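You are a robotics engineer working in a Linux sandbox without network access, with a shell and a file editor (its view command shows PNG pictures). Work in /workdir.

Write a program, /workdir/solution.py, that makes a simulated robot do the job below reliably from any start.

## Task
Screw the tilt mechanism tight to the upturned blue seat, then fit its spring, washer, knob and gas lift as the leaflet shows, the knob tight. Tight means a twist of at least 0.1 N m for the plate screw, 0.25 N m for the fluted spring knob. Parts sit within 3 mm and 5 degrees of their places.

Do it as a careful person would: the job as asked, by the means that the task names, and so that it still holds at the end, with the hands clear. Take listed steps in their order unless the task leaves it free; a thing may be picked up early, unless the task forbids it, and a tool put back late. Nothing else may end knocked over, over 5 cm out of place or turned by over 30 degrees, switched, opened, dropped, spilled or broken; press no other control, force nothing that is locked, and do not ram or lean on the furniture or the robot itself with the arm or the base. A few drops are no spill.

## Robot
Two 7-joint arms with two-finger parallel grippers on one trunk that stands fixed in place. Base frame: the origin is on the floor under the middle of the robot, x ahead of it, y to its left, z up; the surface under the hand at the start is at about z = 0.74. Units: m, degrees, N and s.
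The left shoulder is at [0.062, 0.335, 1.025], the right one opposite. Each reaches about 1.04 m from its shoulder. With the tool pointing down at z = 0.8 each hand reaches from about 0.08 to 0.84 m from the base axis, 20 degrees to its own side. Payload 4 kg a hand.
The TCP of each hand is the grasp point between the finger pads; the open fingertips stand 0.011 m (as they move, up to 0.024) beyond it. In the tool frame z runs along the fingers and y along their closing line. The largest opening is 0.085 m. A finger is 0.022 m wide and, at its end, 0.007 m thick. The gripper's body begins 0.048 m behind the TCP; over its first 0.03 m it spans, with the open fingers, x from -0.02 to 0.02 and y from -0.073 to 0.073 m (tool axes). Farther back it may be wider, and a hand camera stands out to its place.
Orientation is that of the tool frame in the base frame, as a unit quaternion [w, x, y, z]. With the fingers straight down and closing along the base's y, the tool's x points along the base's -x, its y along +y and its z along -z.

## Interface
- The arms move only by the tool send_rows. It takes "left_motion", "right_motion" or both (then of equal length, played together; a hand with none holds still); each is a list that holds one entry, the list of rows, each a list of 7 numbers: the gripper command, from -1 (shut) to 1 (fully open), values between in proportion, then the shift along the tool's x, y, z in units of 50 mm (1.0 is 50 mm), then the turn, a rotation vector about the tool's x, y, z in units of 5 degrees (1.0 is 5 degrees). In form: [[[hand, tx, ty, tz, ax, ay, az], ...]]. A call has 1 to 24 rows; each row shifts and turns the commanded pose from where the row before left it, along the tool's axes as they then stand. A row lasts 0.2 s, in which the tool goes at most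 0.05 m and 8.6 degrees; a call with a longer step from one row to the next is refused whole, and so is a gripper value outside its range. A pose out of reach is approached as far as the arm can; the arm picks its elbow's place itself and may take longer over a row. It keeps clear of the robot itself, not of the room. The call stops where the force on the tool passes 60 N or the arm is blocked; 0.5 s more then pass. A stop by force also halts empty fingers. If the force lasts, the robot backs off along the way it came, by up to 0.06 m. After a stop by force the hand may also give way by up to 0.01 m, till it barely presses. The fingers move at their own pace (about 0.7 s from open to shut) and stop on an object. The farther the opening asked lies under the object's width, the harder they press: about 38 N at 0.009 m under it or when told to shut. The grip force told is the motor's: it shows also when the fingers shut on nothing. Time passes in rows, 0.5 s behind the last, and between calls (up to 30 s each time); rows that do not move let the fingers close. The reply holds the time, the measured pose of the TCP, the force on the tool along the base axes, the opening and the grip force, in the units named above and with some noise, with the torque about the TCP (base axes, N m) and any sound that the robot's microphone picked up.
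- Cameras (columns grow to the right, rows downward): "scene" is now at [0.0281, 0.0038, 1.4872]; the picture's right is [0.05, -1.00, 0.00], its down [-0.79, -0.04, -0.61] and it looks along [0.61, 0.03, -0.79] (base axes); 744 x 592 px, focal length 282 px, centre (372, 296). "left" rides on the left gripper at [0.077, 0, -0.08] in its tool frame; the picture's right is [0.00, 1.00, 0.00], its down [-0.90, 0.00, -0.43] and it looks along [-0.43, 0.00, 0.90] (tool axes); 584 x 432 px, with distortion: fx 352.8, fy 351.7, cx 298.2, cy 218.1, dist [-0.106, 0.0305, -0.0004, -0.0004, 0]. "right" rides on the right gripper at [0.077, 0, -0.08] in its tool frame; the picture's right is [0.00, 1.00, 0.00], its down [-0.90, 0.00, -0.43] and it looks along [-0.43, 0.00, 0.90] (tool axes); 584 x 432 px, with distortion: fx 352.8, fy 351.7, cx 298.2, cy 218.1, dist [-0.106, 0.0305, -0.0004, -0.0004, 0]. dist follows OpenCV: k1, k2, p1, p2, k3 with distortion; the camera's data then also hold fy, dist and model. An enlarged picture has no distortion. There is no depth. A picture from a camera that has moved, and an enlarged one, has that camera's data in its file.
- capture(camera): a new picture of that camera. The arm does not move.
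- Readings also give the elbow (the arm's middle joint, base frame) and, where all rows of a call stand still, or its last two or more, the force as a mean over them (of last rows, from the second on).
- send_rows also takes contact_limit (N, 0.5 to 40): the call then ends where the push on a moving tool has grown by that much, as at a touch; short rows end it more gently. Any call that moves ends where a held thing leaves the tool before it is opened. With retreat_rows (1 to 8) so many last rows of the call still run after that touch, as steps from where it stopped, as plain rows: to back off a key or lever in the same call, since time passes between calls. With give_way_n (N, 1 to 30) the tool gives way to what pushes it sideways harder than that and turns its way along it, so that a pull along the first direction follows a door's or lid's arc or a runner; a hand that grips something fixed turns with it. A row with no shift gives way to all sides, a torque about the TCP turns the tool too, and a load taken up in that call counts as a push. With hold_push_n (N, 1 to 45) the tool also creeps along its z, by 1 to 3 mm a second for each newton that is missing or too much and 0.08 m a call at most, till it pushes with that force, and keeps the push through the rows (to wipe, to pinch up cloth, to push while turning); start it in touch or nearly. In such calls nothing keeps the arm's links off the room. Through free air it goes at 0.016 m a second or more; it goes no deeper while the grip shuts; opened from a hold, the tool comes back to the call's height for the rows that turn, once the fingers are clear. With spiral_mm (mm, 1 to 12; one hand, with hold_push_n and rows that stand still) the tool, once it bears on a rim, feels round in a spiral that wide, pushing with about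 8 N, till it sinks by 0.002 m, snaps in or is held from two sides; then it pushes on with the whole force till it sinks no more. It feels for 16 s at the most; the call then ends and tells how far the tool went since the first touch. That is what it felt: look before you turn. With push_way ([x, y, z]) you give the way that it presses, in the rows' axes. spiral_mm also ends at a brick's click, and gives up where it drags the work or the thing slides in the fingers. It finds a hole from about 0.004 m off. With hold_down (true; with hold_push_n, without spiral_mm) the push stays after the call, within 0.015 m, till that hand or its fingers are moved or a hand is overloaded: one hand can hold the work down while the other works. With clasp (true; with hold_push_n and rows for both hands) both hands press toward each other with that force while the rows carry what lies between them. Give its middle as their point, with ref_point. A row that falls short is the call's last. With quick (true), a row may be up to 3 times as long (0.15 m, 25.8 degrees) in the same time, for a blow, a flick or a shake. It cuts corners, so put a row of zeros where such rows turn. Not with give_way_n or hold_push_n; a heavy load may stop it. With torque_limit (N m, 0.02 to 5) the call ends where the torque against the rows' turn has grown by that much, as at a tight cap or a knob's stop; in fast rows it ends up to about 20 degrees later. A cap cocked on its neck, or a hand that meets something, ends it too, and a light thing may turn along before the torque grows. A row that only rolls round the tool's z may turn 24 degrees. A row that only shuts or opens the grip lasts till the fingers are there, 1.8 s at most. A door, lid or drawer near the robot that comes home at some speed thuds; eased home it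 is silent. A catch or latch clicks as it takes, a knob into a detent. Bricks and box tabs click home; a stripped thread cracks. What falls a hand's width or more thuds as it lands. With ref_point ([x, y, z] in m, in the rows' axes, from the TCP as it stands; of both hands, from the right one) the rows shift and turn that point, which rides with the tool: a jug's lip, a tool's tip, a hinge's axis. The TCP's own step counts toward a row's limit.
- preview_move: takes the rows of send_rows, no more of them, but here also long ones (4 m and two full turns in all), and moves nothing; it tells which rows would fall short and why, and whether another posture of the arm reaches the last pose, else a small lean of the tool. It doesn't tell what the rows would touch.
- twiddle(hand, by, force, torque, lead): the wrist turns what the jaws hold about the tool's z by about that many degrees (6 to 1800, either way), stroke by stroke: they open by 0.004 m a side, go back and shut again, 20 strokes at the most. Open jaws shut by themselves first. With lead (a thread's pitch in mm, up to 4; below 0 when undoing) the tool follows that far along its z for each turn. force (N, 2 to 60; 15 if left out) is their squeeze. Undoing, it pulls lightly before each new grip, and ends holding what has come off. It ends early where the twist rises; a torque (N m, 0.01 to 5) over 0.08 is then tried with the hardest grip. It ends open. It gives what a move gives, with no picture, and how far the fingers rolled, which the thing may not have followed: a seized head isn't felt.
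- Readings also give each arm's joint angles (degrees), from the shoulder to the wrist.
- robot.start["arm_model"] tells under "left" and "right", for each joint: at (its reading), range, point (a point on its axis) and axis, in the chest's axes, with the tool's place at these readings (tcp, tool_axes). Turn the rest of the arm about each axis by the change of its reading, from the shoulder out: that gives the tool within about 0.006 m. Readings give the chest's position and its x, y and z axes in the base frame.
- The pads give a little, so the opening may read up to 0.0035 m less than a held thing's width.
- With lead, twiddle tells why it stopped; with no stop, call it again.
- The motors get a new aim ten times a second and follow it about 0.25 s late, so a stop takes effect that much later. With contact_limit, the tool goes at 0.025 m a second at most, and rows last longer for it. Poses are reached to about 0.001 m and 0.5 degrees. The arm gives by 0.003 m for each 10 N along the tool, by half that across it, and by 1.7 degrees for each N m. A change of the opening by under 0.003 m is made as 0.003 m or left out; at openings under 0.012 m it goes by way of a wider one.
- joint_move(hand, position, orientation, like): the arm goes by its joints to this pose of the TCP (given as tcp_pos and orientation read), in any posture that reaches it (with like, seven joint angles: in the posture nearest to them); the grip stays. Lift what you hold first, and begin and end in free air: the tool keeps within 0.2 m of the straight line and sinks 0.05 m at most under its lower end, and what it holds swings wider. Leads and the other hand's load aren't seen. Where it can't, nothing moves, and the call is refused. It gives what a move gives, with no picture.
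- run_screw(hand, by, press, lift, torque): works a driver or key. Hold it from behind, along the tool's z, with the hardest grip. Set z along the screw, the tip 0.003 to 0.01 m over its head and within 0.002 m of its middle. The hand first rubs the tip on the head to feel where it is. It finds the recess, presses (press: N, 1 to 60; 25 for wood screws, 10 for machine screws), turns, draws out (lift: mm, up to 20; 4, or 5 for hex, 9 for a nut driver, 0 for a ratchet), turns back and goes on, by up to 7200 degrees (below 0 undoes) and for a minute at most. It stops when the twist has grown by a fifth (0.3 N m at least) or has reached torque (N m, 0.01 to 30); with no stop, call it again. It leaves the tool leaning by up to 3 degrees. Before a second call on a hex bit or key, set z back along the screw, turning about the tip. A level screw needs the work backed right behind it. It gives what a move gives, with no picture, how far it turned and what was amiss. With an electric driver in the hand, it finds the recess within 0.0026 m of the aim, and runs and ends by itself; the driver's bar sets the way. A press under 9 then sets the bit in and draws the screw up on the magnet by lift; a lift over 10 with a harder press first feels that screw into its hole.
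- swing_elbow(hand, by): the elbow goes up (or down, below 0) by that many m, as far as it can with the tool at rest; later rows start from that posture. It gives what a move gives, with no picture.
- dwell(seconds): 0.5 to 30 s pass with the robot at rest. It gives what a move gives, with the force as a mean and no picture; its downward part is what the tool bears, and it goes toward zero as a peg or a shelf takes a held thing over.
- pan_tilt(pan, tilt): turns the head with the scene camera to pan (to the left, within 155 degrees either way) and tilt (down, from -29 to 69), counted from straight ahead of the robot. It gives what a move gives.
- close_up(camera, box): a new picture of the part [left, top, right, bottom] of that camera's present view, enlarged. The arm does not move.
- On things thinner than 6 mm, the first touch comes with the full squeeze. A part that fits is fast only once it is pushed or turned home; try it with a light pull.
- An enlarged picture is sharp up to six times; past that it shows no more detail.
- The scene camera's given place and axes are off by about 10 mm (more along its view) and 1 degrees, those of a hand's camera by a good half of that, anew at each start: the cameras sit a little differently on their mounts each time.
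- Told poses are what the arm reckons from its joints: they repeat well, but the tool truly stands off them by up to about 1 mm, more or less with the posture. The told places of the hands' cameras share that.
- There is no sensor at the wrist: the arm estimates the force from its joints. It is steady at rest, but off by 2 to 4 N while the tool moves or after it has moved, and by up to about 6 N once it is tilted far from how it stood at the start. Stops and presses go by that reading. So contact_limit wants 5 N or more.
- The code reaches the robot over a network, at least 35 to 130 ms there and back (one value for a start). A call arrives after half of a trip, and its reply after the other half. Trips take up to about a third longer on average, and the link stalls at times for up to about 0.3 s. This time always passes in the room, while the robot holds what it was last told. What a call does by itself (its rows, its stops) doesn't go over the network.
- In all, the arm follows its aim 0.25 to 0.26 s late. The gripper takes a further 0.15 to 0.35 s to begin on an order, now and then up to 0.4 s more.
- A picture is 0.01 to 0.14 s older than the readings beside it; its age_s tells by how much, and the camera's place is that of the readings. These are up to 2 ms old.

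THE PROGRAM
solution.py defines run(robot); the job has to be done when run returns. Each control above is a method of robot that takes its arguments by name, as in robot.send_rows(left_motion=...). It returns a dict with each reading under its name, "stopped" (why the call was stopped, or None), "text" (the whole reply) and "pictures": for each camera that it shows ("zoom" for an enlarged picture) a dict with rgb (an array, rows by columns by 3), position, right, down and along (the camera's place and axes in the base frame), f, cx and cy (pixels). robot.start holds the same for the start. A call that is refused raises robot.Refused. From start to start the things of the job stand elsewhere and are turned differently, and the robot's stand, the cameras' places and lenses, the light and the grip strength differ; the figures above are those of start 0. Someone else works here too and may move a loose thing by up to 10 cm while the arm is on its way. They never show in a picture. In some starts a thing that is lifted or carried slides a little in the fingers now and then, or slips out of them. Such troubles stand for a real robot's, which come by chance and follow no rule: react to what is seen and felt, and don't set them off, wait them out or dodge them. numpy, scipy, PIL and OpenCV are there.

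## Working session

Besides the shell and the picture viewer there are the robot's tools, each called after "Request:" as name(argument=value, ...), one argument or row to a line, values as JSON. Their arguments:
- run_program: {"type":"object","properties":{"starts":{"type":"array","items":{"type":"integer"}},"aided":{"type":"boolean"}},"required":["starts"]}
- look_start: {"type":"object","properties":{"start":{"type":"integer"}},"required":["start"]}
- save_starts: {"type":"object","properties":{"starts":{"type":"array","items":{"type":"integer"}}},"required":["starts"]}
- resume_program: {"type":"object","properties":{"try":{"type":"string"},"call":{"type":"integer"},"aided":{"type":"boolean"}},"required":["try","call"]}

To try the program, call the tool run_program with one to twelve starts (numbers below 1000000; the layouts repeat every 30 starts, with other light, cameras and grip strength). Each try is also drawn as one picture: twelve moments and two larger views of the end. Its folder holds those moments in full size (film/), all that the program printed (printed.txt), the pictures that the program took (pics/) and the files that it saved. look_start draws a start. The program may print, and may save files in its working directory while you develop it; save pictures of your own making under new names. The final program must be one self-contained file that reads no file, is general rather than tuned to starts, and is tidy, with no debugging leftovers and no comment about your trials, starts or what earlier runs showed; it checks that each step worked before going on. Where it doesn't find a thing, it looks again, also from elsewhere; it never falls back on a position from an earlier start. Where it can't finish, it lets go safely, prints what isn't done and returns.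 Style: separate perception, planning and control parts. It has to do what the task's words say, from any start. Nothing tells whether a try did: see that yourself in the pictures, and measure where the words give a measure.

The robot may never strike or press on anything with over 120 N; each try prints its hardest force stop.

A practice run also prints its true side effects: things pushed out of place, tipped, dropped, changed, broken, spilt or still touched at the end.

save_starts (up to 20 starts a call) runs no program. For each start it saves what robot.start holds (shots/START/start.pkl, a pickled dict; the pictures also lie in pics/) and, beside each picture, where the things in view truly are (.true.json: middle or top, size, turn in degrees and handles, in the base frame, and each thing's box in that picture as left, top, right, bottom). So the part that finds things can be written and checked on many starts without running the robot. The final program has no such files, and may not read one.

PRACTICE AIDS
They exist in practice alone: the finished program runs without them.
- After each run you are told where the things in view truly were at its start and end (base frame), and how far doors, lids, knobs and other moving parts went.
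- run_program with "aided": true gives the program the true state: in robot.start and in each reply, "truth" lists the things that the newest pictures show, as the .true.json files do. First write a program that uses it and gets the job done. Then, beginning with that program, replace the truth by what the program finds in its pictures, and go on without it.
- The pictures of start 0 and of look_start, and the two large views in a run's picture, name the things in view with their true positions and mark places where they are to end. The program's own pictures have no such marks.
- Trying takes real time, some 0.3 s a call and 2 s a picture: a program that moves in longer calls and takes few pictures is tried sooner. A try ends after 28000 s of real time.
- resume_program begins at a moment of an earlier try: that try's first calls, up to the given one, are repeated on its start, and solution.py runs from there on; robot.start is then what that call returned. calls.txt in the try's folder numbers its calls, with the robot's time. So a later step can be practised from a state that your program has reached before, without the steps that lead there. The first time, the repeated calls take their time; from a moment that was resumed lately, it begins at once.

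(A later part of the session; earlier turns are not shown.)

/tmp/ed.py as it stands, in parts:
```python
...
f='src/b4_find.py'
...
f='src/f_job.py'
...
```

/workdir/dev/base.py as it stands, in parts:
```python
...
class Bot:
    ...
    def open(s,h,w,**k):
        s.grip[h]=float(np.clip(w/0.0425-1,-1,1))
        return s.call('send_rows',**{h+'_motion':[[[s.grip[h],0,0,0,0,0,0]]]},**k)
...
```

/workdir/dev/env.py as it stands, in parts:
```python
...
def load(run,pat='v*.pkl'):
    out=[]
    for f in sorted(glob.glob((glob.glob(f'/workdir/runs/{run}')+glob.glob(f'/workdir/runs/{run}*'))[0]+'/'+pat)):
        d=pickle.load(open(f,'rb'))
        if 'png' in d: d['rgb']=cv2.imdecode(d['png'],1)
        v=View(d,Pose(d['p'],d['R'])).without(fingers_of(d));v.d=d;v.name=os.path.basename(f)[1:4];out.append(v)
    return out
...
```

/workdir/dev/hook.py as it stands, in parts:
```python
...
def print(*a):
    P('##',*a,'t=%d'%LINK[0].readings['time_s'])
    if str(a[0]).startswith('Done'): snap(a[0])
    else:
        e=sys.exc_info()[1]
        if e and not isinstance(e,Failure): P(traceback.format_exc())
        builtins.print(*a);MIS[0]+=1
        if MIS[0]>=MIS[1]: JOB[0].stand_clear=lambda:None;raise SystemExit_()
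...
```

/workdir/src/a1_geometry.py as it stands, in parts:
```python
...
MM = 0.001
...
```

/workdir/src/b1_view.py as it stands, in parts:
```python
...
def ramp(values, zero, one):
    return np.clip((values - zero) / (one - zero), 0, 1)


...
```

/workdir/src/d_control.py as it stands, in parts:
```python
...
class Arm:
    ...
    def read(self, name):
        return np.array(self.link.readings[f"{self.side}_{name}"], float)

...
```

```bash
cd /workdir && cat src/d_control.py src/b1_view.py
```

```text
# ======================================================================================
# Control
# ======================================================================================

ROW_SHIFT, ROW_TURN, MOST_ROWS = 0.05, 5.0, 24
HAND_PICTURE = dict(f=352.0, centre=np.array([298.0, 218.0]), size=np.array([584, 432]))


class Link:
    """The robot together with its newest readings."""

    def __init__(self, robot):
        self.robot = robot
        self.readings = robot.start

    def call(self, control, **arguments):
        try:
            reply = getattr(self.robot, control)(**arguments)
        except self.robot.Refused as refusal:
            raise Failure(f"{control} was refused: {refusal}") from refusal
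        if "left_tcp_pos" in reply:
            self.readings = reply
        return reply

    def close_up(self, camera, box):
        return self.call("close_up", camera=camera, box=[int(v) for v in box])["pictures"]["zoom"]

    def overview(self, corners):
        """The scene camera's view of the space between the corners."""
        picture = self.call("capture", camera="scene")["pictures"]["scene"]
        view = View(picture, camera_pose(picture))
        uv = view.project(corners).clip(0, view.size)
        picture = self.close_up("scene", np.r_[uv.min(0), uv.max(0)])
        return View(picture, camera_pose(picture))


class Arm:
    """One arm with its jaws and its camera."""

    def __init__(self, link, side, model):
        self.link, self.side = link, side
        chest = Pose(link.readings["chest position"], np.array(link.readings["chest axes"]).T)
        self.kinematics = Kinematics(model, chest)
        self.asked = self.opening
        self.mount = MOUNT

    def read(self, name):
        return np.array(self.link.readings[f"{self.side}_{name}"], float)

    @property
    def pose(self):
        axes = Rotation.from_quat(np.roll(self.read("orientation"), -1)).as_matrix()
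        return Pose(self.read("tcp_pos"), axes)

    @property
    def posture(self):
        return np.radians(self.read("joint angles"))[None]

    @property
    def opening(self):
        return float(self.read("opening"))

    @property
    def force(self):
        return self.read("contact_force")

    # ---- Moving ----

    def row(self, step=Pose()):
        jaws = float(np.clip(2 * self.asked / WIDEST - 1, -1, 1))
        return [jaws, *(step.p / ROW_SHIFT).tolist(),
                *(np.degrees(rotvec(step.R)) / ROW_TURN).tolist()]

    def rows(self, poses, pace):
        """Rows along straight lines through the poses, at a share of the top speed."""
        rows, start = [], self.pose
        for goal in poses:
            distance, degrees = start.gap(goal)
            count = int(max(distance / 0.048, degrees / 8.2) / pace) + 1
            marks = [start.toward(goal, k / count) for k in range(count + 1)]
            rows += [self.row(a.inverse() @ b) for a, b in zip(marks, marks[1:])]
            start = goal
        return rows

    def send(self, rows, **options):
        for first in range(0, len(rows), MOST_ROWS):
            motion = {f"{self.side}_motion": [rows[first:first + MOST_ROWS]]}
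            reply = self.link.call("send_rows", **motion, **options)
            if reply["stopped"]:
                break
        return reply

    def move(self, *poses, pace=0.8, within=2 * MM, **options):
        """Goes through the poses and ends at rest on the last."""
        borne = self.force[2]
        for _ in range(3):
            stop = self.send(self.rows(poses, pace) + [self.row()], **options)["stopped"]
            if stop:
                raise Failure(f"the {self.side} arm was stopped: {stop}")
            poses = poses[-1:]
            distance, degrees = self.pose.gap(poses[0])
            if distance < within and degrees < max(0.5, within / MM):
                return
            resting = self.force[2] - borne > 9 and self.pose.p[2] > poses[0].p[2] + MM
            if distance > 0.03 or degrees > 10 or resting:
                break
        if distance > max(within, 2 * MM) or degrees > 2:
            raise Failure(f"the {self.side} arm fell short by {distance / MM:.0f} mm")

    def can_follow(self, poses):
        """Whether the robot itself finds straight moves through the poses within reach."""
        marks = [self.pose, *poses][:MOST_ROWS + 1]
        rows = [self.row(a.inverse() @ b) for a, b in zip(marks, marks[1:])]
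        try:
            reply = self.link.call("preview_move", **{f"{self.side}_motion": [rows]})
        except Failure:
            return False
        return "would fall short" not in str(reply)

    def shift(self, offset, **options):
        self.move(self.pose.shifted(offset), **options)

    def feel(self, offset, limit=6.0, speed=0.01):
        """Creeps by the offset; tells whether a touch ended it."""
        rows = self.rows([self.pose.shifted(offset)], speed * 0.2 / 0.048)
        return bool(self.send(rows, contact_limit=limit)["stopped"])

    def press(self, force, seconds, way=-UP, **options):
        """Pushes with that force along a way given in base axes."""
        return self.send([self.row()] * max(1, round(seconds / 0.2)), hold_push_n=force,
                         push_way=(self.pose.R.T @ way).tolist(), **options)

    def jaws(self, opening):
        self.asked = float(np.clip(opening, 0.0, WIDEST))
        self.send([self.row()])
        return self.opening

    def swing_to(self, pose, posture):
        """Changes the arm's posture; tells whether the robot found a way to do so."""
        quaternion = np.roll(Rotation.from_matrix(pose.R).as_quat(), 1)
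        try:
            reply = self.link.call("joint_move", hand=self.side, position=pose.p.tolist(),
                                   orientation=quaternion.tolist(), like=np.degrees(posture).tolist())
        except Failure:
            return False
        if reply["stopped"]:
            raise Failure(f"the {self.side} arm was stopped: {reply['stopped']}")
        return True

    # ---- Looking ----

    def calibrate(self):
        """Finds where the camera sits from pictures of the pads at known openings."""
        pictures, openings = [], []
        for opening, box in PAD_PICTURES:
            if abs(opening - self.opening) > 2 * MM:
                self.jaws(opening)
            pictures.append(self.link.close_up(self.side, box))
            openings.append(self.opening)
        mount, share = find_mount(pictures, openings)
        if share > 0.55:
            self.mount = mount
        return share > 0.55

    def look(self, point=None, half=0.05):
        """A view of the surroundings of the point, or all that the camera sees."""
        size = HAND_PICTURE["size"]
        middle, reach = size / 2, size / 2
        if point is not None:
            local = (self.pose @ self.mount).inverse()(point)
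            scale = HAND_PICTURE["f"] / max(local[2], 0.03)
            reach = size / 2 * np.clip(2 * scale * half / size[1], 1 / 6, 1)
            middle = np.clip(HAND_PICTURE["centre"] + scale * local[:2], reach, size - reach)
        picture = self.link.close_up(self.side, np.r_[middle - reach, middle + reach].round())
        tool = Pose(self.pose.p, camera_pose(picture).R @ MOUNT.R.T)
        fingers = grown(joined(*finger_shapes(self.opening)), 0.5 * MM)
        return View(picture, tool @ self.mount).without(moved(fingers, tool))

# ======================================================================================
# Perception
# ======================================================================================

TONE = np.array([[1 / 3, 1 / 3, 1 / 3], [-1.0, 0.0, 1.0], [-0.5, 1.0, -0.5]], np.float32)


def camera_pose(picture):
    axes = np.column_stack([picture["right"], picture["down"], picture["along"]])
    return Pose(picture["position"], spin(rotvec(axes)))


def sample(image, uv):
    """Bilinear values of an image at pixel places of any shape."""
    flat = np.asarray(uv, np.float32).reshape(-1, 2)
    padded = np.concatenate([flat, np.zeros((1024 - len(flat) % 1024, 2), np.float32)])
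    values = cv2.remap(image, padded.reshape(-1, 1024, 2), None, cv2.INTER_LINEAR,
                       borderMode=cv2.BORDER_REPLICATE)
    return values.reshape(len(padded), -1)[:len(flat)].reshape(uv.shape[:-1] + image.shape[2:])


def ramp(values, zero, one):
    return np.clip((values - zero) / (one - zero), 0, 1)


def disc(radius):
    return cv2.getStructuringElement(cv2.MORPH_ELLIPSE, (2 * round(radius) + 1,) * 2)


class View:
    """An undistorted picture with the pose of its camera."""

    def __init__(self, picture, pose):
        self.rgb = np.asarray(picture["rgb"], np.float32)
        self.pose = pose
        self.f = picture["f"]
        self.centre = np.array([picture["cx"], picture["cy"]]) - 0.5
        self.size = np.array(self.rgb.shape[1::-1])
        self.tone = np.log(self.rgb + 12.0) @ TONE.T
        self._slopes, self._features = {}, {}
        self.free = np.zeros(self.rgb.shape[:2], np.uint8)
        self.free[2:-2, 2:-2] = 1

    def without(self, shape):
        """The same view with whatever the shape covers left out."""
        view = copy.copy(self)
        view.free = self.free.copy()
        for solid in shape:
            corners = self.project(rims(solid)).clip(-20000, 20000)
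            cv2.fillConvexPoly(view.free, cv2.convexHull(corners.astype(np.int32)), 0)
        return view

    @property
    def eye(self):
        return self.pose.p

    def project(self, points):
        local = (np.asarray(points) - self.pose.p) @ self.pose.R
        return self.centre + self.f * local[..., :2] / np.maximum(local[..., 2:], 1e-3)

    def ray(self, uv):
        xy = (np.asarray(uv, float) - self.centre) / self.f
        return unit(np.concatenate([xy, np.ones_like(xy[..., :1])], -1) @ self.pose.R.T)

    def at_height(self, uv, z):
        ray = self.ray(uv)
        return self.eye + ray * (z - self.eye[2]) / ray[..., 2:]

    def inside(self, uv):
        return sample(self.free, uv) > 0

    def shows(self, points):
        return self.inside(self.project(points))

    def middle_of(self, points):
        """The middle of those of the points that are in view, or else of all."""
        shown = self.shows(points)
        chosen = points[shown | ~shown.any()]
        return chosen.sum(0) / max(len(chosen), 1)

    def pixels(self, length, point):
        """How many pixels a length spans at the point."""
        return self.f * length / max((np.asarray(point) - self.eye) @ self.pose.axis, 0.02)

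    def slopes(self, blur):
        """The change of log colour across a step of that blur: rows, columns, colour by way."""
        blur = max(0.7, round(blur * 2) / 2)
        if blur not in self._slopes:
            soft = cv2.GaussianBlur(self.tone, (0, 0), blur)
            self._slopes[blur] = [cv2.Sobel(soft, cv2.CV_32F, dx, 1 - dx) * (blur * 2.5 / 8)
                                  for dx in (1, 0)]
        return self._slopes[blur]

    def contrast(self, uv, normal, signed, blur):
        """The step in log colour along the normals; signed ones count only dark to light."""
        gx, gy = self.slopes(blur)
        step = sample(gx, uv) * normal[..., :1] + sample(gy, uv) * normal[..., 1:]
        return np.where(signed, np.maximum(step[..., 0], 0), norm(step)) * self.inside(uv)

    def weave(self, points):
        """The faint variations of brightness, as of cloth, at the points; nought out of view."""
        grain = self.pixels(0.3 * MM, points.reshape(-1, 3).mean(0))
        fine, coarse = (cv2.GaussianBlur(self.tone[..., 0], (0, 0), k * grain) for k in (1, 3))
        uv = self.project(points)
        return sample(np.clip(fine - coarse, -0.02, 0.02), uv) * self.inside(uv)

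    def feature(self, name, point):
        """From 0 to 1 for each pixel, how much it looks as the name says."""
        if name not in self._features:
            self._features[name] = self._metal(point) if name == "metal" else self._colour(name)
        return self._features[name]

    def of_feature(self, name, point):
        """The same view with one feature for a picture."""
        view = copy.copy(self)
        view.tone, view._slopes = np.dstack([0.3 * self.feature(name, point)] * 3), {}
        return view

    def _colour(self, name):
        light, blue, green = cv2.split(cv2.GaussianBlur(self.tone, (0, 0), 1.0))
        shade = np.percentile(light, 90) - light
        neutral = ramp(np.abs(blue), 0.45, 0.25)
        return {"blue": ramp(blue, 0.45, 0.7), "brown": ramp(blue, -0.15, -0.75),
                "red": ramp(green, -0.2, -0.4), "grey": neutral * ramp(shade, 0.3, 0.6),
                "black": neutral * ramp(shade, 0.7, 1.3),
                "white": 0.5 + 0.5 * np.tanh((blue - shade + 0.2) / 0.4)}[name]

    def _metal(self, point):
        """Patches that are crowded with crisp detail, as threads and coils are."""
        detail = cv2.GaussianBlur(self.tone, (0, 0), 1.0) - cv2.GaussianBlur(self.tone, (0, 0), 2.2)
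        power = sum(cv2.Sobel(detail, cv2.CV_32F, dx, 1 - dx) ** 2 for dx in (0, 1))
        crisp = np.sqrt((power[..., 0] + 0.5 * power[..., 1]) * np.exp(self.tone[..., 0]))
        crisp = cv2.GaussianBlur(crisp, (0, 0), 0.8)
        gap, core = (disc(self.pixels(size * MM, point)) for size in (0.4, 1.5))
        masks = []
        for threshold in np.median(crisp) * np.array([2.1, 2.6, 3.2, 4.0]):
            mask = cv2.morphologyEx(np.uint8(crisp > threshold), cv2.MORPH_CLOSE, gap)
            mask = cv2.morphologyEx(np.uint8(ndimage.binary_fill_holes(mask)), cv2.MORPH_OPEN, core)
            masks.append(cv2.erode(mask, disc(3)))
        return np.mean(masks, 0, np.float32)


# An outline is an array with a row for each sample of a model's edges: its place, the edge's
# direction, and the way toward the lighter side (zeros where either side may be lighter).

def edges(points, tangents, lighter=(0, 0, 0)):
    return np.hstack(np.broadcast_arrays(points, tangents, np.asarray(lighter, float)))


def line(a, b, count, lighter=(0, 0, 0)):
    a, b = np.array(a, float), np.array(b, float)
    return edges(a + ((np.arange(count) + 0.5) / count)[:, None] * (b - a), unit(b - a), lighter)


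def ring(centre, radius, count, outward=0, start=0.0, span=360.0):
    """A circle about the z axis; outward is 1 where it is lighter outside, -1 inside."""
    a = np.radians(start + span * (np.arange(count) + 0.5) / count)
    radial = np.column_stack([np.cos(a), np.sin(a), 0 * a])
    return edges(np.asarray(centre) + radius * radial, np.cross(UP, radial), outward * radial)


def flanks(centre, radius, low, high, eye, count, top_radius=None):
    """The two contour lines of an upright cylinder or cone, as seen from the eye."""
    top_radius = radius if top_radius is None else top_radius
    offset = (eye - centre) * [1, 1, 0]
    at_eye = radius + (top_radius - radius) * (eye[2] - low) / (high - low)
    half = np.degrees(np.arccos(np.clip(at_eye / max(norm(offset), 1e-6), -1, 1)))
    sides = [heading(bearing(offset) + s * half) for s in (1, -1)]
    return np.vstack([line(level(centre + radius * side, low),
                           level(centre + top_radius * side, high), count) for side in sides])


def solid_edges(solid, eye, spacing):
    """The rims and contour lines of one upright solid, hidden ones included."""
    middle, half, rounding = solid[:3], solid[12:15], solid[15]
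    low, high = middle[2] - half[2], middle[2] + half[2]
    signs = np.array([[1, 1, 0], [-1, 1, 0], [-1, -1, 0], [1, -1, 0]])
    corners = middle + signs * (half - rounding)
    parts = [flanks(corner, rounding, low, high, eye, round(2 * half[2] / spacing))
             for corner in np.unique(corners.round(6), axis=0)]
    for z, k in itertools.product((low, high), range(4)):
        a, b = level(corners[k - 1], z), level(corners[k], z)
        out = rounding * heading(90 * k)
        parts.append(ring(b, rounding, round(rounding * np.pi / 2 / spacing), 0, 90 * k, 90))
        if norm(b - a) > spacing / 2:
            parts.append(line(a + out, b + out, round(norm(b - a) / spacing)))
    return np.vstack(parts)


def placed(outline, pose):
    return np.hstack([pose(outline[:, :3]), outline[:, 3:6] @ pose.R.T, outline[:, 6:] @ pose.R.T])


def trace(view, outline):
    """An outline in the picture: places, normals toward the lighter side, and which are signed."""
    points = outline[..., :3]
    uv = view.project(points)
    tangent = view.project(points + 1e-4 * outline[..., 3:6]) - uv
    normal = tangent[..., ::-1] * [1, -1] / np.maximum(norm(tangent), 1e-9)[..., None]
    side = ((view.project(points + 1e-4 * outline[..., 6:]) - uv) * normal).sum(-1)
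    return uv, normal * np.where(side < 0, -1, 1)[..., None], outline[..., 6:].any(-1)


def support(view, outline, blur, full=0.25):
    """From 0 to 1, how well the picture's edges bear out outlines (any leading shape)."""
    return np.tanh(view.contrast(*trace(view, outline), blur) / full).mean(-1)


def nearest_edges(view, outline, reach, full=0.25):
    """For each sample the clearest edge within reach (pixels): place, normal and weight."""
    uv, normal, signed = trace(view, outline)
    steps = np.linspace(-reach, reach, 2 * int(min(max(reach * 1.5, 4), 12)) + 1)
    places = uv[:, None] + steps[:, None] * normal[:, None]
    profile = view.contrast(places, normal[:, None], signed[:, None], reach / 5)
    peaks = (profile[:, 1:-1] >= profile[:, :-2]) & (profile[:, 1:-1] > profile[:, 2:])
    merit = peaks * np.sqrt(profile[:, 1:-1]) * np.exp(-0.5 * (steps[1:-1] / reach) ** 2)
    best = merit.argmax(1) + 1
    a, b, c = (profile[np.arange(len(uv)), best + k] for k in (-1, 0, 1))
    fine = np.clip(0.5 * (a - c) / np.minimum(a - 2 * b + c, -1e-9), -0.5, 0.5)
    offset = steps[best] + fine * (steps[1] - steps[0])
    weight = np.tanh(b / full) * (merit.max(1) > 0)
    return uv + offset[:, None] * normal, normal, weight


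def fit_outline(views, model, x, spread, reaches, full=0.25):
    """Moves the parameters x until model(x, view) lies on the pictures' edges.

    spread is how far each parameter may plausibly be off, reaches the search widths in metres.
    Returns the parameters and the share of the samples in view that ended on an edge.
    """
    guess, x, spread = np.array(x, float), np.array(x, float), np.array(spread, float)
    for reach in reaches:
        found = []
        for view in views:
            outline = model(x, view)
            width = max(view.pixels(reach, view.middle_of(outline[:, :3])), 2.0)
            found.append((view, width, *nearest_edges(view, outline, width, full)))

        def misses(x):
            return [((view.project(model(x, view)[:, :3]) - uv) * normal).sum(1) / (0.25 * width)
                    for view, width, uv, normal, _ in found]

        weights = np.concatenate([item[4] for item in found])
        for _ in range(3):
            miss = np.concatenate(misses(x))
            slope = np.column_stack([(np.concatenate(misses(x + 1e-3 * step)) - miss) / 1e-3
                                     for step in np.diag(spread)])
            w = weights / (1 + miss ** 2)
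            x = x - spread * np.linalg.solve(slope.T * w @ slope + np.eye(len(x)),
                                             slope.T @ (w * miss) + (x - guess) / spread)
    seen = np.concatenate([view.shows(model(x, view)[:, :3]) for view in views])
    hit = (np.abs(np.concatenate(misses(x))) < 1.5) & (weights > 0.2)
    return x, float((hit & seen).sum() / max(seen.sum(), 0.4 * len(seen)))
```

```bash
cd /workdir && cat dev/hook.py dev/sub.py dev/lib1.py dev/n12.py dev/n10.py dev/lib8.py dev/n11.py dev/sum.sh dev/res.sh; cat src/a2_shapes.py
```

```text
# ---------------- dev hook ----------------
import pickle,time,traceback,sys,os,builtins
np.set_printoptions(precision=4,suppress=True,linewidth=200);cv2.setNumThreads(1)
TRACE=open('trace.txt','w');OUT=open('out.txt','w');NV=[0];LINK=[None];JOB=[None];TR={}
def P(*a): builtins.print('%d'%getattr(LINK[0],'n',0),*a,file=OUT,flush=True)
def print(*a):
    P('##',*a,'t=%d'%LINK[0].readings['time_s'])
    if str(a[0]).startswith('Done'): snap(a[0])
    else:
        e=sys.exc_info()[1]
        if e and not isinstance(e,Failure): P(traceback.format_exc())
        builtins.print(*a);MIS[0]+=1
        if MIS[0]>=MIS[1]: JOB[0].stand_clear=lambda:None;raise SystemExit_()
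class SystemExit_(Exception): pass
MIS=[0,9]
def mm(v): return '['+' '.join('%.1f'%x for x in np.ravel(v)*1000)+']'
def extra(o):
    return [l[:160] for l in o['text'].split('\n') if l.strip() and not l.startswith(('time_s','left_','right_','chest','head pan','left joints','right joints'))]
_call=Link.call
def call(s,control,**k):
    LINK[0]=s;s.n=getattr(s,'n',0)+1
    try: o=_call(s,control,**k)
    except Failure as e: P('  refused',str(e)[:60],'like' in k and (np.round(s.readings[k['hand']+'_joint angles']).astype(int),np.round(k['like']).astype(int)));raise
    if 'left_tcp_pos' in o:
        h=k.get('hand') or ('left' if 'left_motion' in k else 'right')
        builtins.print(s.n,'%.1f'%o['time_s'],control,h[0],len(k.get(h+'_motion',[[]])[0]),{a:b for a,b in k.items() if not a.endswith('motion') and a not in('like','orientation','position','hand','push_way')} or '',mm(o[h+'_tcp_pos']),'F',o[h+'_contact_force'],'T',o[h+'_wrist_torque'],'op',mm(o[h+'_opening']),str(o['stopped'] or '')[:40],file=TRACE,flush=True)
    if o.get('truth'):
        s.truth=o['truth']
    if control=='preview_move':
        if 'would fall short' in str(o): P('  preview',str(o['text'])[:150].replace('\n',' '))
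    elif control not in('close_up','capture'):
        e=[x for x in extra(o) if 'heard' in x or 'stop' not in x.lower()[:12]]
        if control=='joint_move': P('  joint_move',k['hand'],np.round(o[k['hand']+'_joint angles']).astype(int))
        if (o['stopped'] and not 'contact_limit' in k) or any('heard' in x for x in e) or (o['stopped'] and 'left the' in o['stopped']): P('  ',control,str(o['stopped'])[:150],[x for x in e if 'heard' in x])
    return o
Link.call=call
NAMES={'seat':'blue task seat','tilt mechanism':'small tilt mechanism','parts board':'knob board','electric driver':'electric cross screwdriver','gas lift':'short gas lift','screw':'plate screw','spring':'tilt spring','washer':'spring washer','knob':'fluted spring knob'}
def true(name): return [t for t in getattr(LINK[0],'truth',None) or [] if t['name']==NAMES.get(name,name)]
def vs(kind,pose):
    c=pose(kind.middle+(0.04*X if kind is MECHANISM else 0));T=true(kind.name)
    if not T: return 'no truth'
    t=min(T,key=lambda t:norm(c-t['centre']));return 'err %s tilt %.0f/%s'%(mm(c-t['centre']),pose.tilt,t.get('tilt'))
def keep(view,tag,**k):
    NV[0]+=1;s=LINK[0];view.name=NV[0]
    pickle.dump(dict(png=cv2.imencode('.png',view.rgb.astype(np.uint8))[1],f=view.f,cx=view.centre[0]+.5,cy=view.centre[1]+.5,p=view.pose.p,R=view.pose.R,tag=tag,n=s.n,truth=getattr(s,'truth',None),
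      readings={a:b for a,b in s.readings.items() if a not in('pictures','truth','text','arm_model')},**k),open(f'v{NV[0]:03d}.pkl','wb'))
    return view
_look=Arm.look
def look(s,point=None,half=0.05):
    f=sys._getframe(1)
    while f.f_code.co_name in('_shoot','<listcomp>','survey','wrapped'): f=f.f_back
    return keep(_look(s,point,half),s.side[0]+' '+f.f_code.co_name,mount=(s.mount.p,s.mount.R),point=point)
Arm.look=look
def spy(owner,name,after=None,before=None):
    f=owner[name] if isinstance(owner,dict) else getattr(owner,name)
    def wrapped(*a,**k):
        if before: before(*a,**k)
        r=f(*a,**k)
        if after: after(r,*a,**k)
        return r
    if isinstance(owner,dict): owner[name]=wrapped
    else: setattr(owner,name,wrapped)
G=globals();FITS=[]
def vn(views): return 'v%d-%d'%(views[0].name,views[-1].name)
def fit(views,outline,pose,guess=None):
    for v in views: FITS.append((v.name,placed(outline(pose.inverse()(v.eye)),pose)[:,:3].astype(np.float32),guess and (guess.p,guess.R),(pose.p,pose.R)))
    pickle.dump(FITS,open('fits.pkl','wb'))
def pitch_of(t): return round(np.degrees(np.arcsin(-t.R[2,0])))
spy(G,'find_mount',lambda r,*a:P('mount',mm(r[0].p-MOUNT.p),'%.2f'%r[1]))
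spy(G,'find_level',lambda r,V,k,g,h,y,o=None,**kw:(fit(V,o or k.outline,r[0],g),P('level',k.name,vn(V),mm(r[0].p),'%.1f'%r[0].yaw,'q %.2f'%r[1],vs(k,r[0]))))
spy(G,'find_round',lambda r,V,k,m,*a,**kw:(fit(V,k.outline,r[0],Pose(m)),P('round',k.name,vn(V),mm(r[0](k.middle)),'from',mm(m-r[0](k.middle)),'q %.2f'%r[1],vs(k,r[0]))))
spy(G,'find_near',lambda r,V,o,p,*a:P(' near: no views') if not V else (fit(V,o,r[0],p),P(' near',sys._getframe(2).f_code.co_name,vn(V),mm(r[0].p-p.p),'q %.2f'%r[1])))
spy(G,'find_held',lambda r,v,k,p,pv:(fit([v],k.outline,r[0],p),P(' held',k.name,vn([v]),'foot',mm(r[0].p-p.p),'turn %.1f'%angle(r[0].axis,p.axis),'q %.2f'%r[1],vs(k,r[0]))))
spy(G,'plan_fitting',lambda r,*a:r[0] and P('plan',r[0].side,r[0].thing.kind.name,mm(r[0].thing.middle),'final' if r[1] else 'rest','cost %.1f'%r[0].cost,pitch_of(r[0].take),pitch_of(r[0].leave),'w',mm(r[0].grip.width)))
spy(Worker,'take',lambda r,s,t,g,tool:P(' took',t.kind.name,'op',mm(s.arm.opening),'off',mm(s.arm.pose.p-tool.p),'F',s.arm.force))
LOW={}
spy(Worker,'lower',lambda r,s,z,*a:LOW.update(n=LOW['n']+1) if 'n' in LOW else P('  lower to',mm(z),'foot',mm(s.foot),'F',s.arm.force))
spy(Worker,'insert',lambda r,s,m,d,e,h,*a:P('  insert',r,'taps',TAPS.pop('n',0),TAPS.pop('z',''),'foot-mouth',mm(s.foot-m)),lambda s,m,*a:TAPS.update(n=0,z='',m=m,w=s))
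TAPS={}
spy(Arm,'feel',lambda r,s,o,l=6,v=0:TAPS.update(n=TAPS['n']+1,z=TAPS['z']+' %.1f'%((TAPS['w'].foot-TAPS['m'])[2]*1000)) if 'n' in TAPS and v==0.004 else 0)
spy(Job,'measure',lambda r,s,t,*o:P('measure',t.kind.name,'v%d'%NV[0],mm(t.pose.p),'%.2f'%t.pose.yaw,vs(t.kind,t.pose)))
spy(Job,'screw_height',lambda r,s,V,i:P('screw',i,r[0] and mm(r[0]),'askew',mm(r[1])))
spy(G,'find_flat',lambda r,V,g,o,f=None:(fit(V,o,r[0],g),P(' flat',vn(V),mm(r[0].p-g.p),'%.2f'%(r[0].yaw-g.yaw),'q %.2f'%r[1])))
spy(G,'find_weave',lambda r,b,s,V,m:P(' weave',r and (mm(r.p-s.p),'miss',mm(((r.inverse()@m)(HOLES)-HOLES)[:,:2]))))
spy(Worker,'set_down',lambda r,s,*a:P('  set down, lowerings',LOW.pop('n',0)),lambda *a:LOW.update(n=0))
spy(Job,'proud',lambda r,s,t,f:P('inspect',t.kind.name,mm(r),vs(t.kind,t.pose)))
spy(Worker,'drive',lambda r,s,h:P('  drive',r,'seat',[(t['centre'],t['yaw']) for t in true('seat')]))
spy(Worker,'reseat',lambda r,s,t,f,rise:P('  reseat (upright) rise',rise))
SI=open('sight.txt','w')
def _si(r,V,k,*a):
    if k in LOOSE_PARTS:
        for p,sc in r:
            T=true(k.name);builtins.print(k.name,vn(V),'%.3f'%sc,'%.0f'%(1e3*min([norm((p(k.middle)-t['centre'])[:2]) for t in T],default=1)),mm(p.p),file=SI,flush=True)
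spy(G,'likely_poses',_si)
spy(Worker,'wind',lambda r,s,*a:P('  wind',r))
spy(Job,'__init__',lambda r,s,robot:(JOB.__setitem__(0,s),LINK.__setitem__(0,s.link)))
def snap(tag):
    j=JOB[0];K={k.name:k for k in G.values() if isinstance(k,Kind)};I=j.world.things.index
    pickle.dump(dict(n=j.link.n,things=[(t.kind.name,t.pose.p,t.pose.R,t.sure,t.fitted,t.moves) for t in j.world.things],fixtures=j.world.fixtures,screws={i:I(t) for i,t in j.screws.items()},
        arms={s:(w.arm.mount.p,w.arm.mount.R,w.parked,w.arm.asked) for s,w in j.workers.items()},left=LEFT[0]),open('snap%d.pkl'%j.link.n,'wb'))
LEFT=[None];RESUME=None
_steps=Job.steps
def steps(j):
    S=_steps(j)
    if RESUME:
        d=pickle.load(open(RESUME[0],'rb'));K={k.name:k for k in G.values() if isinstance(k,Kind)}
        for n,p,R,a,b,c in d['things']: t=j.world.add(K[n],Pose(p,R));t.sure,t.fitted,t.moves=a,b or (n=='tilt mechanism' and RESUME[1]>1),c
        j.seat,j.mechanism,j.lift,j.board,j.driver=j.world.things[:5];j.world.fixtures=d['fixtures'];j.screws={i:j.world.things[k] for i,k in d['screws'].items()}
        for s,(p,R,pk,ask) in d['arms'].items(): w=j.workers[s];w.arm.mount=Pose(p,R);w.parked=pk;w.arm.asked=ask
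        S=S[RESUME[1]:];j.link.n=d['n']
    return S[:STOP[0]]
STOP=[None];Job.steps=steps
_run=run
def run(robot):
    try: _run(robot)
    except SystemExit_: pass
    except Exception: P(traceback.format_exc());raise
def sub(f,a,b,n=1):
    f='/workdir/'+f
    s=open(f).read(); assert s.count(a)>=1,(f,a); open(f,'w').write(s.replace(a,b) if n==0 else s.replace(a,b,n))
def between(f,a,b,new):
    f='/workdir/'+f;s=open(f).read();i=s.index(a);j=s.index(b,i) if b else len(s);open(f,'w').write(s[:i]+new+s[j:])
import re
exec(open('/workdir/dev/env.py').read())
cv2.setNumThreads(1)
NAMES={'seat':'blue task seat','tilt mechanism':'small tilt mechanism','parts board':'knob board','electric driver':'electric cross screwdriver','gas lift':'short gas lift','screw':'plate screw','spring':'tilt spring','washer':'spring washer','knob':'fluted spring knob'}
K={k.name:k for k in list(globals().values()) if isinstance(k,Kind)}
def mm(v): return '['+' '.join('%.1f'%x for x in np.ravel(v)*1000)+']'
def err(V,k,pose):
    c=pose(k.middle+(0.04*X if k is MECHANISM else 0));T=[t for t in V[0].d['truth'] or [] if t['name']==NAMES[k.name]]
    return mm(c-min(T,key=lambda t:norm(c-t['centre']))['centre']) if T else '-'
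def each(runs,pat):
    for dd in sorted(glob.glob('/workdir/runs/'+runs)):
        run=os.path.basename(dd);txt=open(dd+'/out.txt').read();F={}
        for f in pickle.load(open(dd+'/fits.pkl','rb')): F.setdefault(f[0],[]).append(f)
        for m in re.finditer(pat,txt):
            V=[load(run,'v%03d.pkl'%i)[0] for i in range(int(m['a']),int(m['b'])+1)]
            yield run,m,V,F[int(m['a'])],txt
exec(open('/workdir/dev/n11.py').read().split("\nif __name__")[0])
part=int(sys.argv[1]);jobs=[]
for f in sorted(glob.glob('/workdir/runs/039_start*/out.txt')+glob.glob('/workdir/runs/044_start*/out.txt')):
    run=f.split('/')[3];seen=set();n=0
    for m in re.finditer(r'round screw v(\d+)-\d+ \[(.*?)\] from .* q (\S+) err \[(.*?)\] tilt (\d+)/(\S+)',open(f).read()):
        if m[1] in seen: continue
        seen.add(m[1]);e=norm(np.array(m[4].split(),float));q=float(m[3])
        if e<5.5 and q>0.42 and m[6] in('81','82') and int(m[1])%4: continue
        if run in('044_start27','039_start16') and e>5.5:
            n+=1
            if n>25 and n%8 and q<0.15: continue
        jobs.append((run,int(m[1])))
print(len(jobs));OUT=[];W={}
_c=credit;_s=settle
for run,a in jobs[part::2]:
    try: w=W.get(run) or W.setdefault(run,world_of(run));V=[load(run,'v%03d.pkl'%i)[0] for i in range(a,a+3)]
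    except Exception as e: continue
    pt=V[0].d['point'];holes=w.all(PARTS_BOARD)[0].pose(RACK_HOLES);rows=[];raw=[]
    T=[t['centre'] for t in V[0].d['truth'] if t['name']=='plate screw']
    def settle(*a,**k):
        r=_s(*a,**k);raw.append((r,len(a)>5));return r
    def credit(views,kind,pose,ground):
        pts=pose(np.linspace(0.08,0.92,11)[:,None]*kind.length*UP);pts=pts[pts[:,2]>ground(pts)]
        val=lambda pts:np.concatenate([sample(v.feature('metal',pose.p),v.project(pts[v.shows(pts)])) for v in views if len(pts) and v.shows(pts).any()]+[np.zeros(0)])
        rows.append(dict(e=min([norm(pose(kind.middle)-t) for t in T],default=1)*1000,tilt=pose.tilt,vals=val(pts),around=val(pose(np.array(circle(9*MM,0.013,12)))),sunk=sunk(kind,pose,ground),pose=(pose.p,pose.R)))
        return _c(views,kind,pose,ground)
    find_round(V,SCREW,pt,w.ground,holes)
    for row in rows:
        r,h=[x for x in raw if x[0][0].p is row['pose'][0]][0];row.update(m=r[1],a=r[2],hole=h,k=[x[0] is r for x in raw].index(True))
    OUT.append((run,a,rows,min([norm(pt-t) for t in T],default=1)*1000))
pickle.dump(OUT,open(f'/tmp/scr{part}.pkl','wb'))
exec(open('/workdir/dev/lib8.py').read())
C=[c for c in C if c[0]!='034_start20' or int(c[1])<170]
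def bit(eye): return flanks(np.zeros(3),0.9*MM,0.3*MM,6.5*MM,eye,12,2.9*MM)
def bit2(eye): return np.vstack([bit(eye),flanks(np.zeros(3),3*MM,8*MM,20*MM,eye,3)])
def find_bit(view,pose,pivot,body,b=bit,cell=0.9):
    pivot=pose(pivot)
    for half in (0.014,0.004):
        pose=try_shifts([view],body,pose,np.arange(-14,15)[:,None]*0.5*MM*pose.axis,1.2*MM)
        tip=try_shifts([view],b,pose,box_offsets([half,0.003,0],0.4*MM)@pose.R.T,cell*MM)
        pose=pose.turned(swing(pose.p-pivot,tip.p-pivot),pivot)
    return pose,evidence([view],b,pose,0.4*MM)[0]
def body1(eye):
    w=DRIVER.outline(eye);return w[(w[:,2]>0.09)&(np.abs(w[:,5])<0.5)]
def body2(eye): return line(np.array([-17,-15,112])*MM,np.array([-17,15,112])*MM,12)

P=DRIVER_GRIP.pivot
def B(z,sg=0): return lambda eye: line(np.array([-17,-13,z])*MM,np.array([-17,13,z])*MM,12)
if sys.argv[1]=='a':
    score(lambda v,g,old:find_bit(v,g,P,B(114.4)),'114.4')
    score(lambda v,g,old:find_bit(v,g,P,B(114.4),cell=0.7),'114.4 .7')
else:
    score(lambda v,g,old:find_bit(v,g,P,B(114.4),cell=1.2),'114.4 1.2')
    score(lambda v,g,old:find_bit(v,g,P,B(114.0),cell=0.9),'114.0')
exec(open('/workdir/dev/lib1.py').read())
C=pickle.load(open('/tmp/drv.pkl','rb'))
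def mk(d):
    d['rgb']=cv2.imdecode(d['png'],1);return View(d,Pose(d['p'],d['R'])).without(fingers_of(d))
def score(fn,tag,perturb=0):
    E=[];bad=[];t=time.time()
    for run,a,d,g,old,tip in C:
        v=mk(d);g=Pose(*g)
        if perturb: g=g.turned(turn(g.R[:,1],perturb),g(DRIVER_GRIP.pivot))
        p,q=fn(v,g,old) ;fr=turn(UP,bearing(d['tool'].axis));e=(p.p-tip)@fr*1000;E.append(e)
        if norm(e[:2])>2.6: bad.append('%s/%s %.0f,%.0f,%.0f q%.2f'%(run.replace('_start','.'),a,*e,q))
    E=np.array(E);print(tag,'mean',E.mean(0).round(2),'sd',E.std(0).round(2),'bad',len(bad),bad[:12],'%.2fs'%((time.time()-t)/len(C)),flush=True)
exec(open('/workdir/dev/lib1.py').read())
def world_of(run):
    d=pickle.load(open(sorted(glob.glob(f'/workdir/runs/{run}/snap*.pkl'),key=lambda f:int(re.search(r'snap(\d+)',f)[1]))[1],'rb'));w=World()
    for n,p,R,a,b,c in d['things']: t=w.add(K[n],Pose(p,R));t.sure=a
    w.fixtures=d['fixtures'];return w
if __name__=='__main__':
  ims=[]
  _c=credit
  for run,a in [('044_start27',28),('044_start27',137),('044_start27',289),('044_start27',43),('044_start27',185),('044_start11',40)]:
    V=[load(run,'v%03d.pkl'%i)[0] for i in range(a,a+3)];w=world_of(run);pt=V[0].d['point']
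    holes=w.all(PARTS_BOARD)[0].pose(RACK_HOLES)
    _s=settle
    def settle(*a,**k):
        r=_s(*a,**k);print('   ',err(V,SCREW,r[0]),'tilt %.0f m %.2f a %.1f credit %.2f'%(r[0].tilt,r[1],r[2],credit(V,SCREW,r[0],w.ground)),'hole' if len(a)>5 else '');return r
    print(run,a);p,q=find_round(V,SCREW,pt,w.ground,holes);settle=_s
    print(q,err(V,SCREW,p))
    ims+=[draw(V[1]),(255*V[1].feature('metal',pt)).astype(np.uint8)]
  show(ims,4,440)
#!/bin/bash
# usage: sum.sh RUN
cd /workdir; for d in $(ls -d runs/$1_start* | sort -t t -k3 -n); do echo "== $d: $(grep -c refused $d/out.txt) refused, $(grep -c '  joint_move' $d/out.txt) swings, $(grep -c 'took tilt' $d/out.txt) carries, $(grep -c 'round.* q 0.[01]' $d/out.txt) false looks, drives $(grep '  drive' $d/out.txt | awk '{printf substr($3,1,1)}'), taps $(grep '  insert' $d/out.txt | awk '{printf "%s%s ",substr($3,1,1),$5}')"; grep "## [MGW]\|Traceback\|upright\|thud\|left the" $d/out.txt | cut -c1-130 | head -${2:-9}; tail -1 $d/out.txt | cut -c1-100; done
#!/bin/bash
# usage: res.sh RUNDIRGLOB CALL STEP [STOP]
cd /workdir; f=$(ls -d /workdir/runs/$1*/snap$2.pkl)
echo "RESUME=('$f',$3);STOP[0]=${4:-None}" > /tmp/res.py; ./build.sh dev/hook.py /tmp/res.py


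# ======================================================================================
# The hand and the things, as shapes
# ======================================================================================

TABLE = 0.74
WIDEST, PAD_LENGTH = 0.085, 0.0375
MOUNT = Pose([0.077, 0, -0.079], spin(rotvec([[0, -0.903, -0.43], [1, 0, 0], [0, -0.43, 0.903]])))


def pad_rear(opening):
    """Where the pads begin along the tool's z; they swing forward as the jaws shut."""
    return np.interp(opening, [0.0, 0.012, 0.027, 0.042, 0.057, 0.072, 0.085],
                     [-0.0130, -0.0131, -0.0138, -0.0152, -0.0176, -0.0215, -0.0265])


def finger_shapes(opening):
    """The pads, and the links behind them, in the tool frame."""
    gap, rear = opening / 2 / MM, pad_rear(opening) / MM
    wide = 45 + 28 * opening / WIDEST
    pads = [block(-11, 11, s * gap, s * (gap + 6.6), rear, rear + 37.5) for s in (1, -1)]
    links = [solid for s in (1, -1) for solid in (
        block(-8, 8, s * (gap + 5), s * (gap + 11), rear, rear + 20),
        block(-14, 14, s * (gap + 1), s * (gap + 22), rear - 22, rear),
        block(-20, 20, s * gap * 0.6, s * wide, -85, -40))]
    return joined(*pads), joined(*links, block(-20, 20, -30, 30, -95, -48))


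HAND_BODY = joined(drum(38, -175, -90), drum(48, -370, -175), block(-55, -30, -20, 20, -122, -80),
                   block(37, 98, -15, 15, -118, -80), block(37, 85, -46, 46, -175, -140))
```

```bash
cd /workdir && cat > dev/n13.py <<'EOF'
exec(open('/workdir/dev/lib1.py').read())
D=pickle.load(open('/tmp/scr0.pkl','rb'))+pickle.load(open('/tmp/scr1.pkl','rb'))
print(len(D))
def run(cred,tag,show=False):
    T=[];F=[];W=[]
    for run,a,rows,d in D:
        sh=[cred(r) for r in rows]
        def amt(r):
            if r['hole']: return 1.05*r['a']
            if r['k']<6: return r['a']*(1-0.3*ramp(r['sunk'],2*MM,8*MM))
            return r['a']*(1.08 if r['sunk']<2*MM else 0.9)
        b=int(np.argmax([s*amt(r) for s,r in zip(sh,rows)]));r=rows[b];q=sh[b]*r['m']
        near=min(x['e'] for x in rows)
        (T if r['e']<5.5 else W if near<5.5 else F).append((round(float(q),2),run.replace('_start','.'),a,round(r['e']),round(r['tilt'])))
    T.sort();F.sort(reverse=True);W.sort(reverse=True)
    print(tag,'T',len(T),'lowest',[t[0] for t in T[:16]],'| F',len(F),[t[0] for t in F[:12]],'| W',len(W),[t[0] for t in W[:12]])
    if show: print(T[:10]);print(F[:8]);print(W[:8])
def fill(r,f=lambda v:v): return f(r['vals']).sum()/max(len(r['vals']),9)
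def aro(r,f=lambda v:v): return f(r['around']).mean() if len(r['around']) else 0
sk=lambda r:ramp(r['sunk'],0.016,0.011)
run(lambda r:ramp(fill(r),0.7,0.95)*sk(r),'now',True)
b5=lambda v:np.minimum(v/0.75,1)
b4=lambda v:np.minimum(v/0.5,1)
run(lambda r:ramp(fill(r,b5),0.7,0.95)*sk(r),'sat .75',True)
run(lambda r:ramp(fill(r,b4),0.7,0.95)*sk(r),'sat .5',True)
for lo,hi in((0.7,0.4),(0.6,0.3),(0.8,0.5)):
  run(lambda r:ramp(fill(r,b5),0.7,0.95)*sk(r)*ramp(aro(r),lo,hi),'sat .75 around %s'%lo,lo==0.7)
  run(lambda r:ramp(fill(r,b4),0.7,0.95)*sk(r)*ramp(aro(r),lo,hi),'sat .5 around %s'%lo)
EOF
python3 dev/n13.py
```

```text
400
now T 144 lowest [0.1, 0.11, 0.13, 0.13, 0.14, 0.15, 0.2, 0.22, 0.24, 0.27, 0.28, 0.29, 0.29, 0.3, 0.3, 0.31] | F 256 [0.24, 0.24, 0.23, 0.22, 0.22, 0.22, 0.22, 0.21, 0.21, 0.21, 0.2, 0.2] | W 0 []
[(0.1, '044.27', 1179, 2, 3), (0.11, '039.16', 405, 4, 17), (0.13, '044.27', 28, 4, 15), (0.13, '044.27', 137, 1, 1), (0.14, '044.27', 349, 2, 16), (0.15, '044.27', 768, 3, 14), (0.2, '044.27', 289, 2, 10), (0.22, '044.27', 185, 2, 81), (0.24, '039.15', 74, 5, 32), (0.27, '044.27', 1601, 2, 2)]
[(0.24, '044.27', 43, 60, 97), (0.24, '039.16', 568, 169, 48), (0.23, '039.16', 163, 83, 98), (0.22, '044.27', 130, 62, 96), (0.22, '044.26', 62, 69, 99), (0.22, '044.16', 58, 71, 35), (0.22, '044.16', 55, 69, 95), (0.21, '044.27', 1166, 64, 78)]
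[]
sat .75 T 143 lowest [0.11, 0.29, 0.3, 0.3, 0.31, 0.32, 0.32, 0.33, 0.33, 0.33, 0.34, 0.34, 0.34, 0.35, 0.35, 0.35] | F 256 [0.24, 0.24, 0.24, 0.23, 0.22, 0.22, 0.22, 0.22, 0.22, 0.21, 0.21, 0.2] | W 1 [0.27]
[(0.11, '039.16', 405, 4, 17), (0.29, '039.28', 130, 1, 81), (0.3, '039.28', 122, 2, 54), (0.3, '044.27', 768, 2, 18), (0.31, '039.11', 59, 5, 52), (0.32, '039.16', 156, 4, 24), (0.32, '044.11', 46, 5, 50), (0.33, '039.28', 83, 1, 81), (0.33, '044.2', 85, 1, 81), (0.33, '044.27', 185, 2, 81)]
[(0.24, '044.27', 43, 60, 97), (0.24, '044.11', 55, 62, 46), (0.24, '039.16', 568, 169, 48), (0.23, '039.16', 163, 83, 98), (0.22, '044.27', 130, 62, 96), (0.22, '044.27', 66, 62, 101), (0.22, '044.26', 62, 69, 99), (0.22, '044.16', 58, 71, 35)]
[(0.27, '039.15', 74, 6, 30)]
sat .5 T 143 lowest [0.11, 0.25, 0.29, 0.31, 0.32, 0.32, 0.33, 0.33, 0.34, 0.34, 0.34, 0.35, 0.35, 0.35, 0.35, 0.35] | F 256 [0.24, 0.24, 0.24, 0.24, 0.23, 0.22, 0.22, 0.22, 0.22, 0.22, 0.22, 0.21] | W 1 [0.29]
[(0.11, '039.16', 405, 4, 17), (0.25, '039.28', 122, 5, 112), (0.29, '039.28', 130, 1, 81), (0.31, '039.11', 59, 5, 52), (0.32, '039.16', 156, 4, 24), (0.32, '044.11', 46, 5, 50), (0.33, '039.28', 83, 1, 81), (0.33, '044.2', 85, 1, 81), (0.34, '039.16', 274, 2, 18), (0.34, '039.2', 37, 1, 81)]
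[(0.24, '044.29', 58, 101, 180), (0.24, '044.27', 43, 60, 97), (0.24, '044.11', 55, 62, 46), (0.24, '039.16', 568, 169, 48), (0.23, '039.16', 163, 83, 98), (0.22, '044.44', 57, 72, 180), (0.22, '044.27', 130, 62, 96), (0.22, '044.27', 66, 62, 101)]
[(0.29, '039.15', 74, 6, 30)]
sat .75 around 0.7 T 142 lowest [0.11, 0.16, 0.16, 0.19, 0.22, 0.23, 0.29, 0.29, 0.3, 0.31, 0.32, 0.32, 0.32, 0.33, 0.33, 0.33] | F 256 [0.24, 0.17, 0.17, 0.17, 0.16, 0.13, 0.13, 0.12, 0.1, 0.08, 0.07, 0.07] | W 2 [0.27, 0.25]
[(0.11, '039.16', 405, 4, 17), (0.16, '039.28', 122, 2, 54), (0.16, '044.28', 99, 3, 85), (0.19, '039.28', 126, 2, 81), (0.22, '044.2', 34, 2, 81), (0.23, '039.28', 83, 1, 81), (0.29, '039.28', 130, 1, 81), (0.29, '044.28', 63, 1, 75), (0.3, '044.27', 768, 2, 18), (0.31, '039.11', 59, 5, 52)]
[(0.24, '039.16', 568, 169, 48), (0.17, '044.31', 46, 17, 47), (0.17, '044.11', 55, 56, 31), (0.17, '039.2', 55, 7, 29), (0.16, '044.24', 166, 18, 52), (0.13, '044.29', 58, 101, 180), (0.13, '044.2', 46, 115, 180), (0.12, '044.44', 57, 72, 180)]
[(0.27, '039.15', 74, 6, 30), (0.25, '039.2', 37, 12, 180)]
sat .5 around 0.7 T 142 lowest [0.11, 0.16, 0.16, 0.19, 0.22, 0.23, 0.29, 0.29, 0.31, 0.32, 0.32, 0.32, 0.33, 0.33, 0.34, 0.34] | F 256 [0.24, 0.19, 0.18, 0.17, 0.17, 0.17, 0.16, 0.16, 0.16, 0.16, 0.11, 0.07] | W 2 [0.29, 0.25]
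sat .75 around 0.6 T 142 lowest [0.05, 0.06, 0.07, 0.11, 0.12, 0.13, 0.17, 0.19, 0.2, 0.22, 0.22, 0.23, 0.23, 0.23, 0.23, 0.24] | F 256 [0.23, 0.17, 0.17, 0.16, 0.1, 0.08, 0.07, 0.07, 0.07, 0.06, 0.05, 0.04] | W 2 [0.27, 0.24]
sat .5 around 0.6 T 142 lowest [0.05, 0.06, 0.07, 0.11, 0.12, 0.13, 0.17, 0.19, 0.2, 0.22, 0.22, 0.23, 0.23, 0.23, 0.23, 0.24] | F 256 [0.23, 0.18, 0.17, 0.17, 0.16, 0.1, 0.1, 0.09, 0.09, 0.09, 0.07, 0.05] | W 2 [0.29, 0.24]
sat .75 around 0.8 T 143 lowest [0.11, 0.25, 0.27, 0.29, 0.29, 0.3, 0.31, 0.32, 0.32, 0.32, 0.33, 0.33, 0.33, 0.33, 0.34, 0.35] | F 256 [0.24, 0.22, 0.18, 0.17, 0.17, 0.17, 0.16, 0.16, 0.14, 0.13, 0.13, 0.12] | W 1 [0.27]
sat .5 around 0.8 T 143 lowest [0.11, 0.25, 0.27, 0.29, 0.29, 0.31, 0.32, 0.32, 0.32, 0.33, 0.33, 0.33, 0.34, 0.35, 0.35, 0.35] | F 256 [0.24, 0.24, 0.22, 0.22, 0.2, 0.19, 0.19, 0.17, 0.17, 0.16, 0.14, 0.14] | W 1 [0.29]
```

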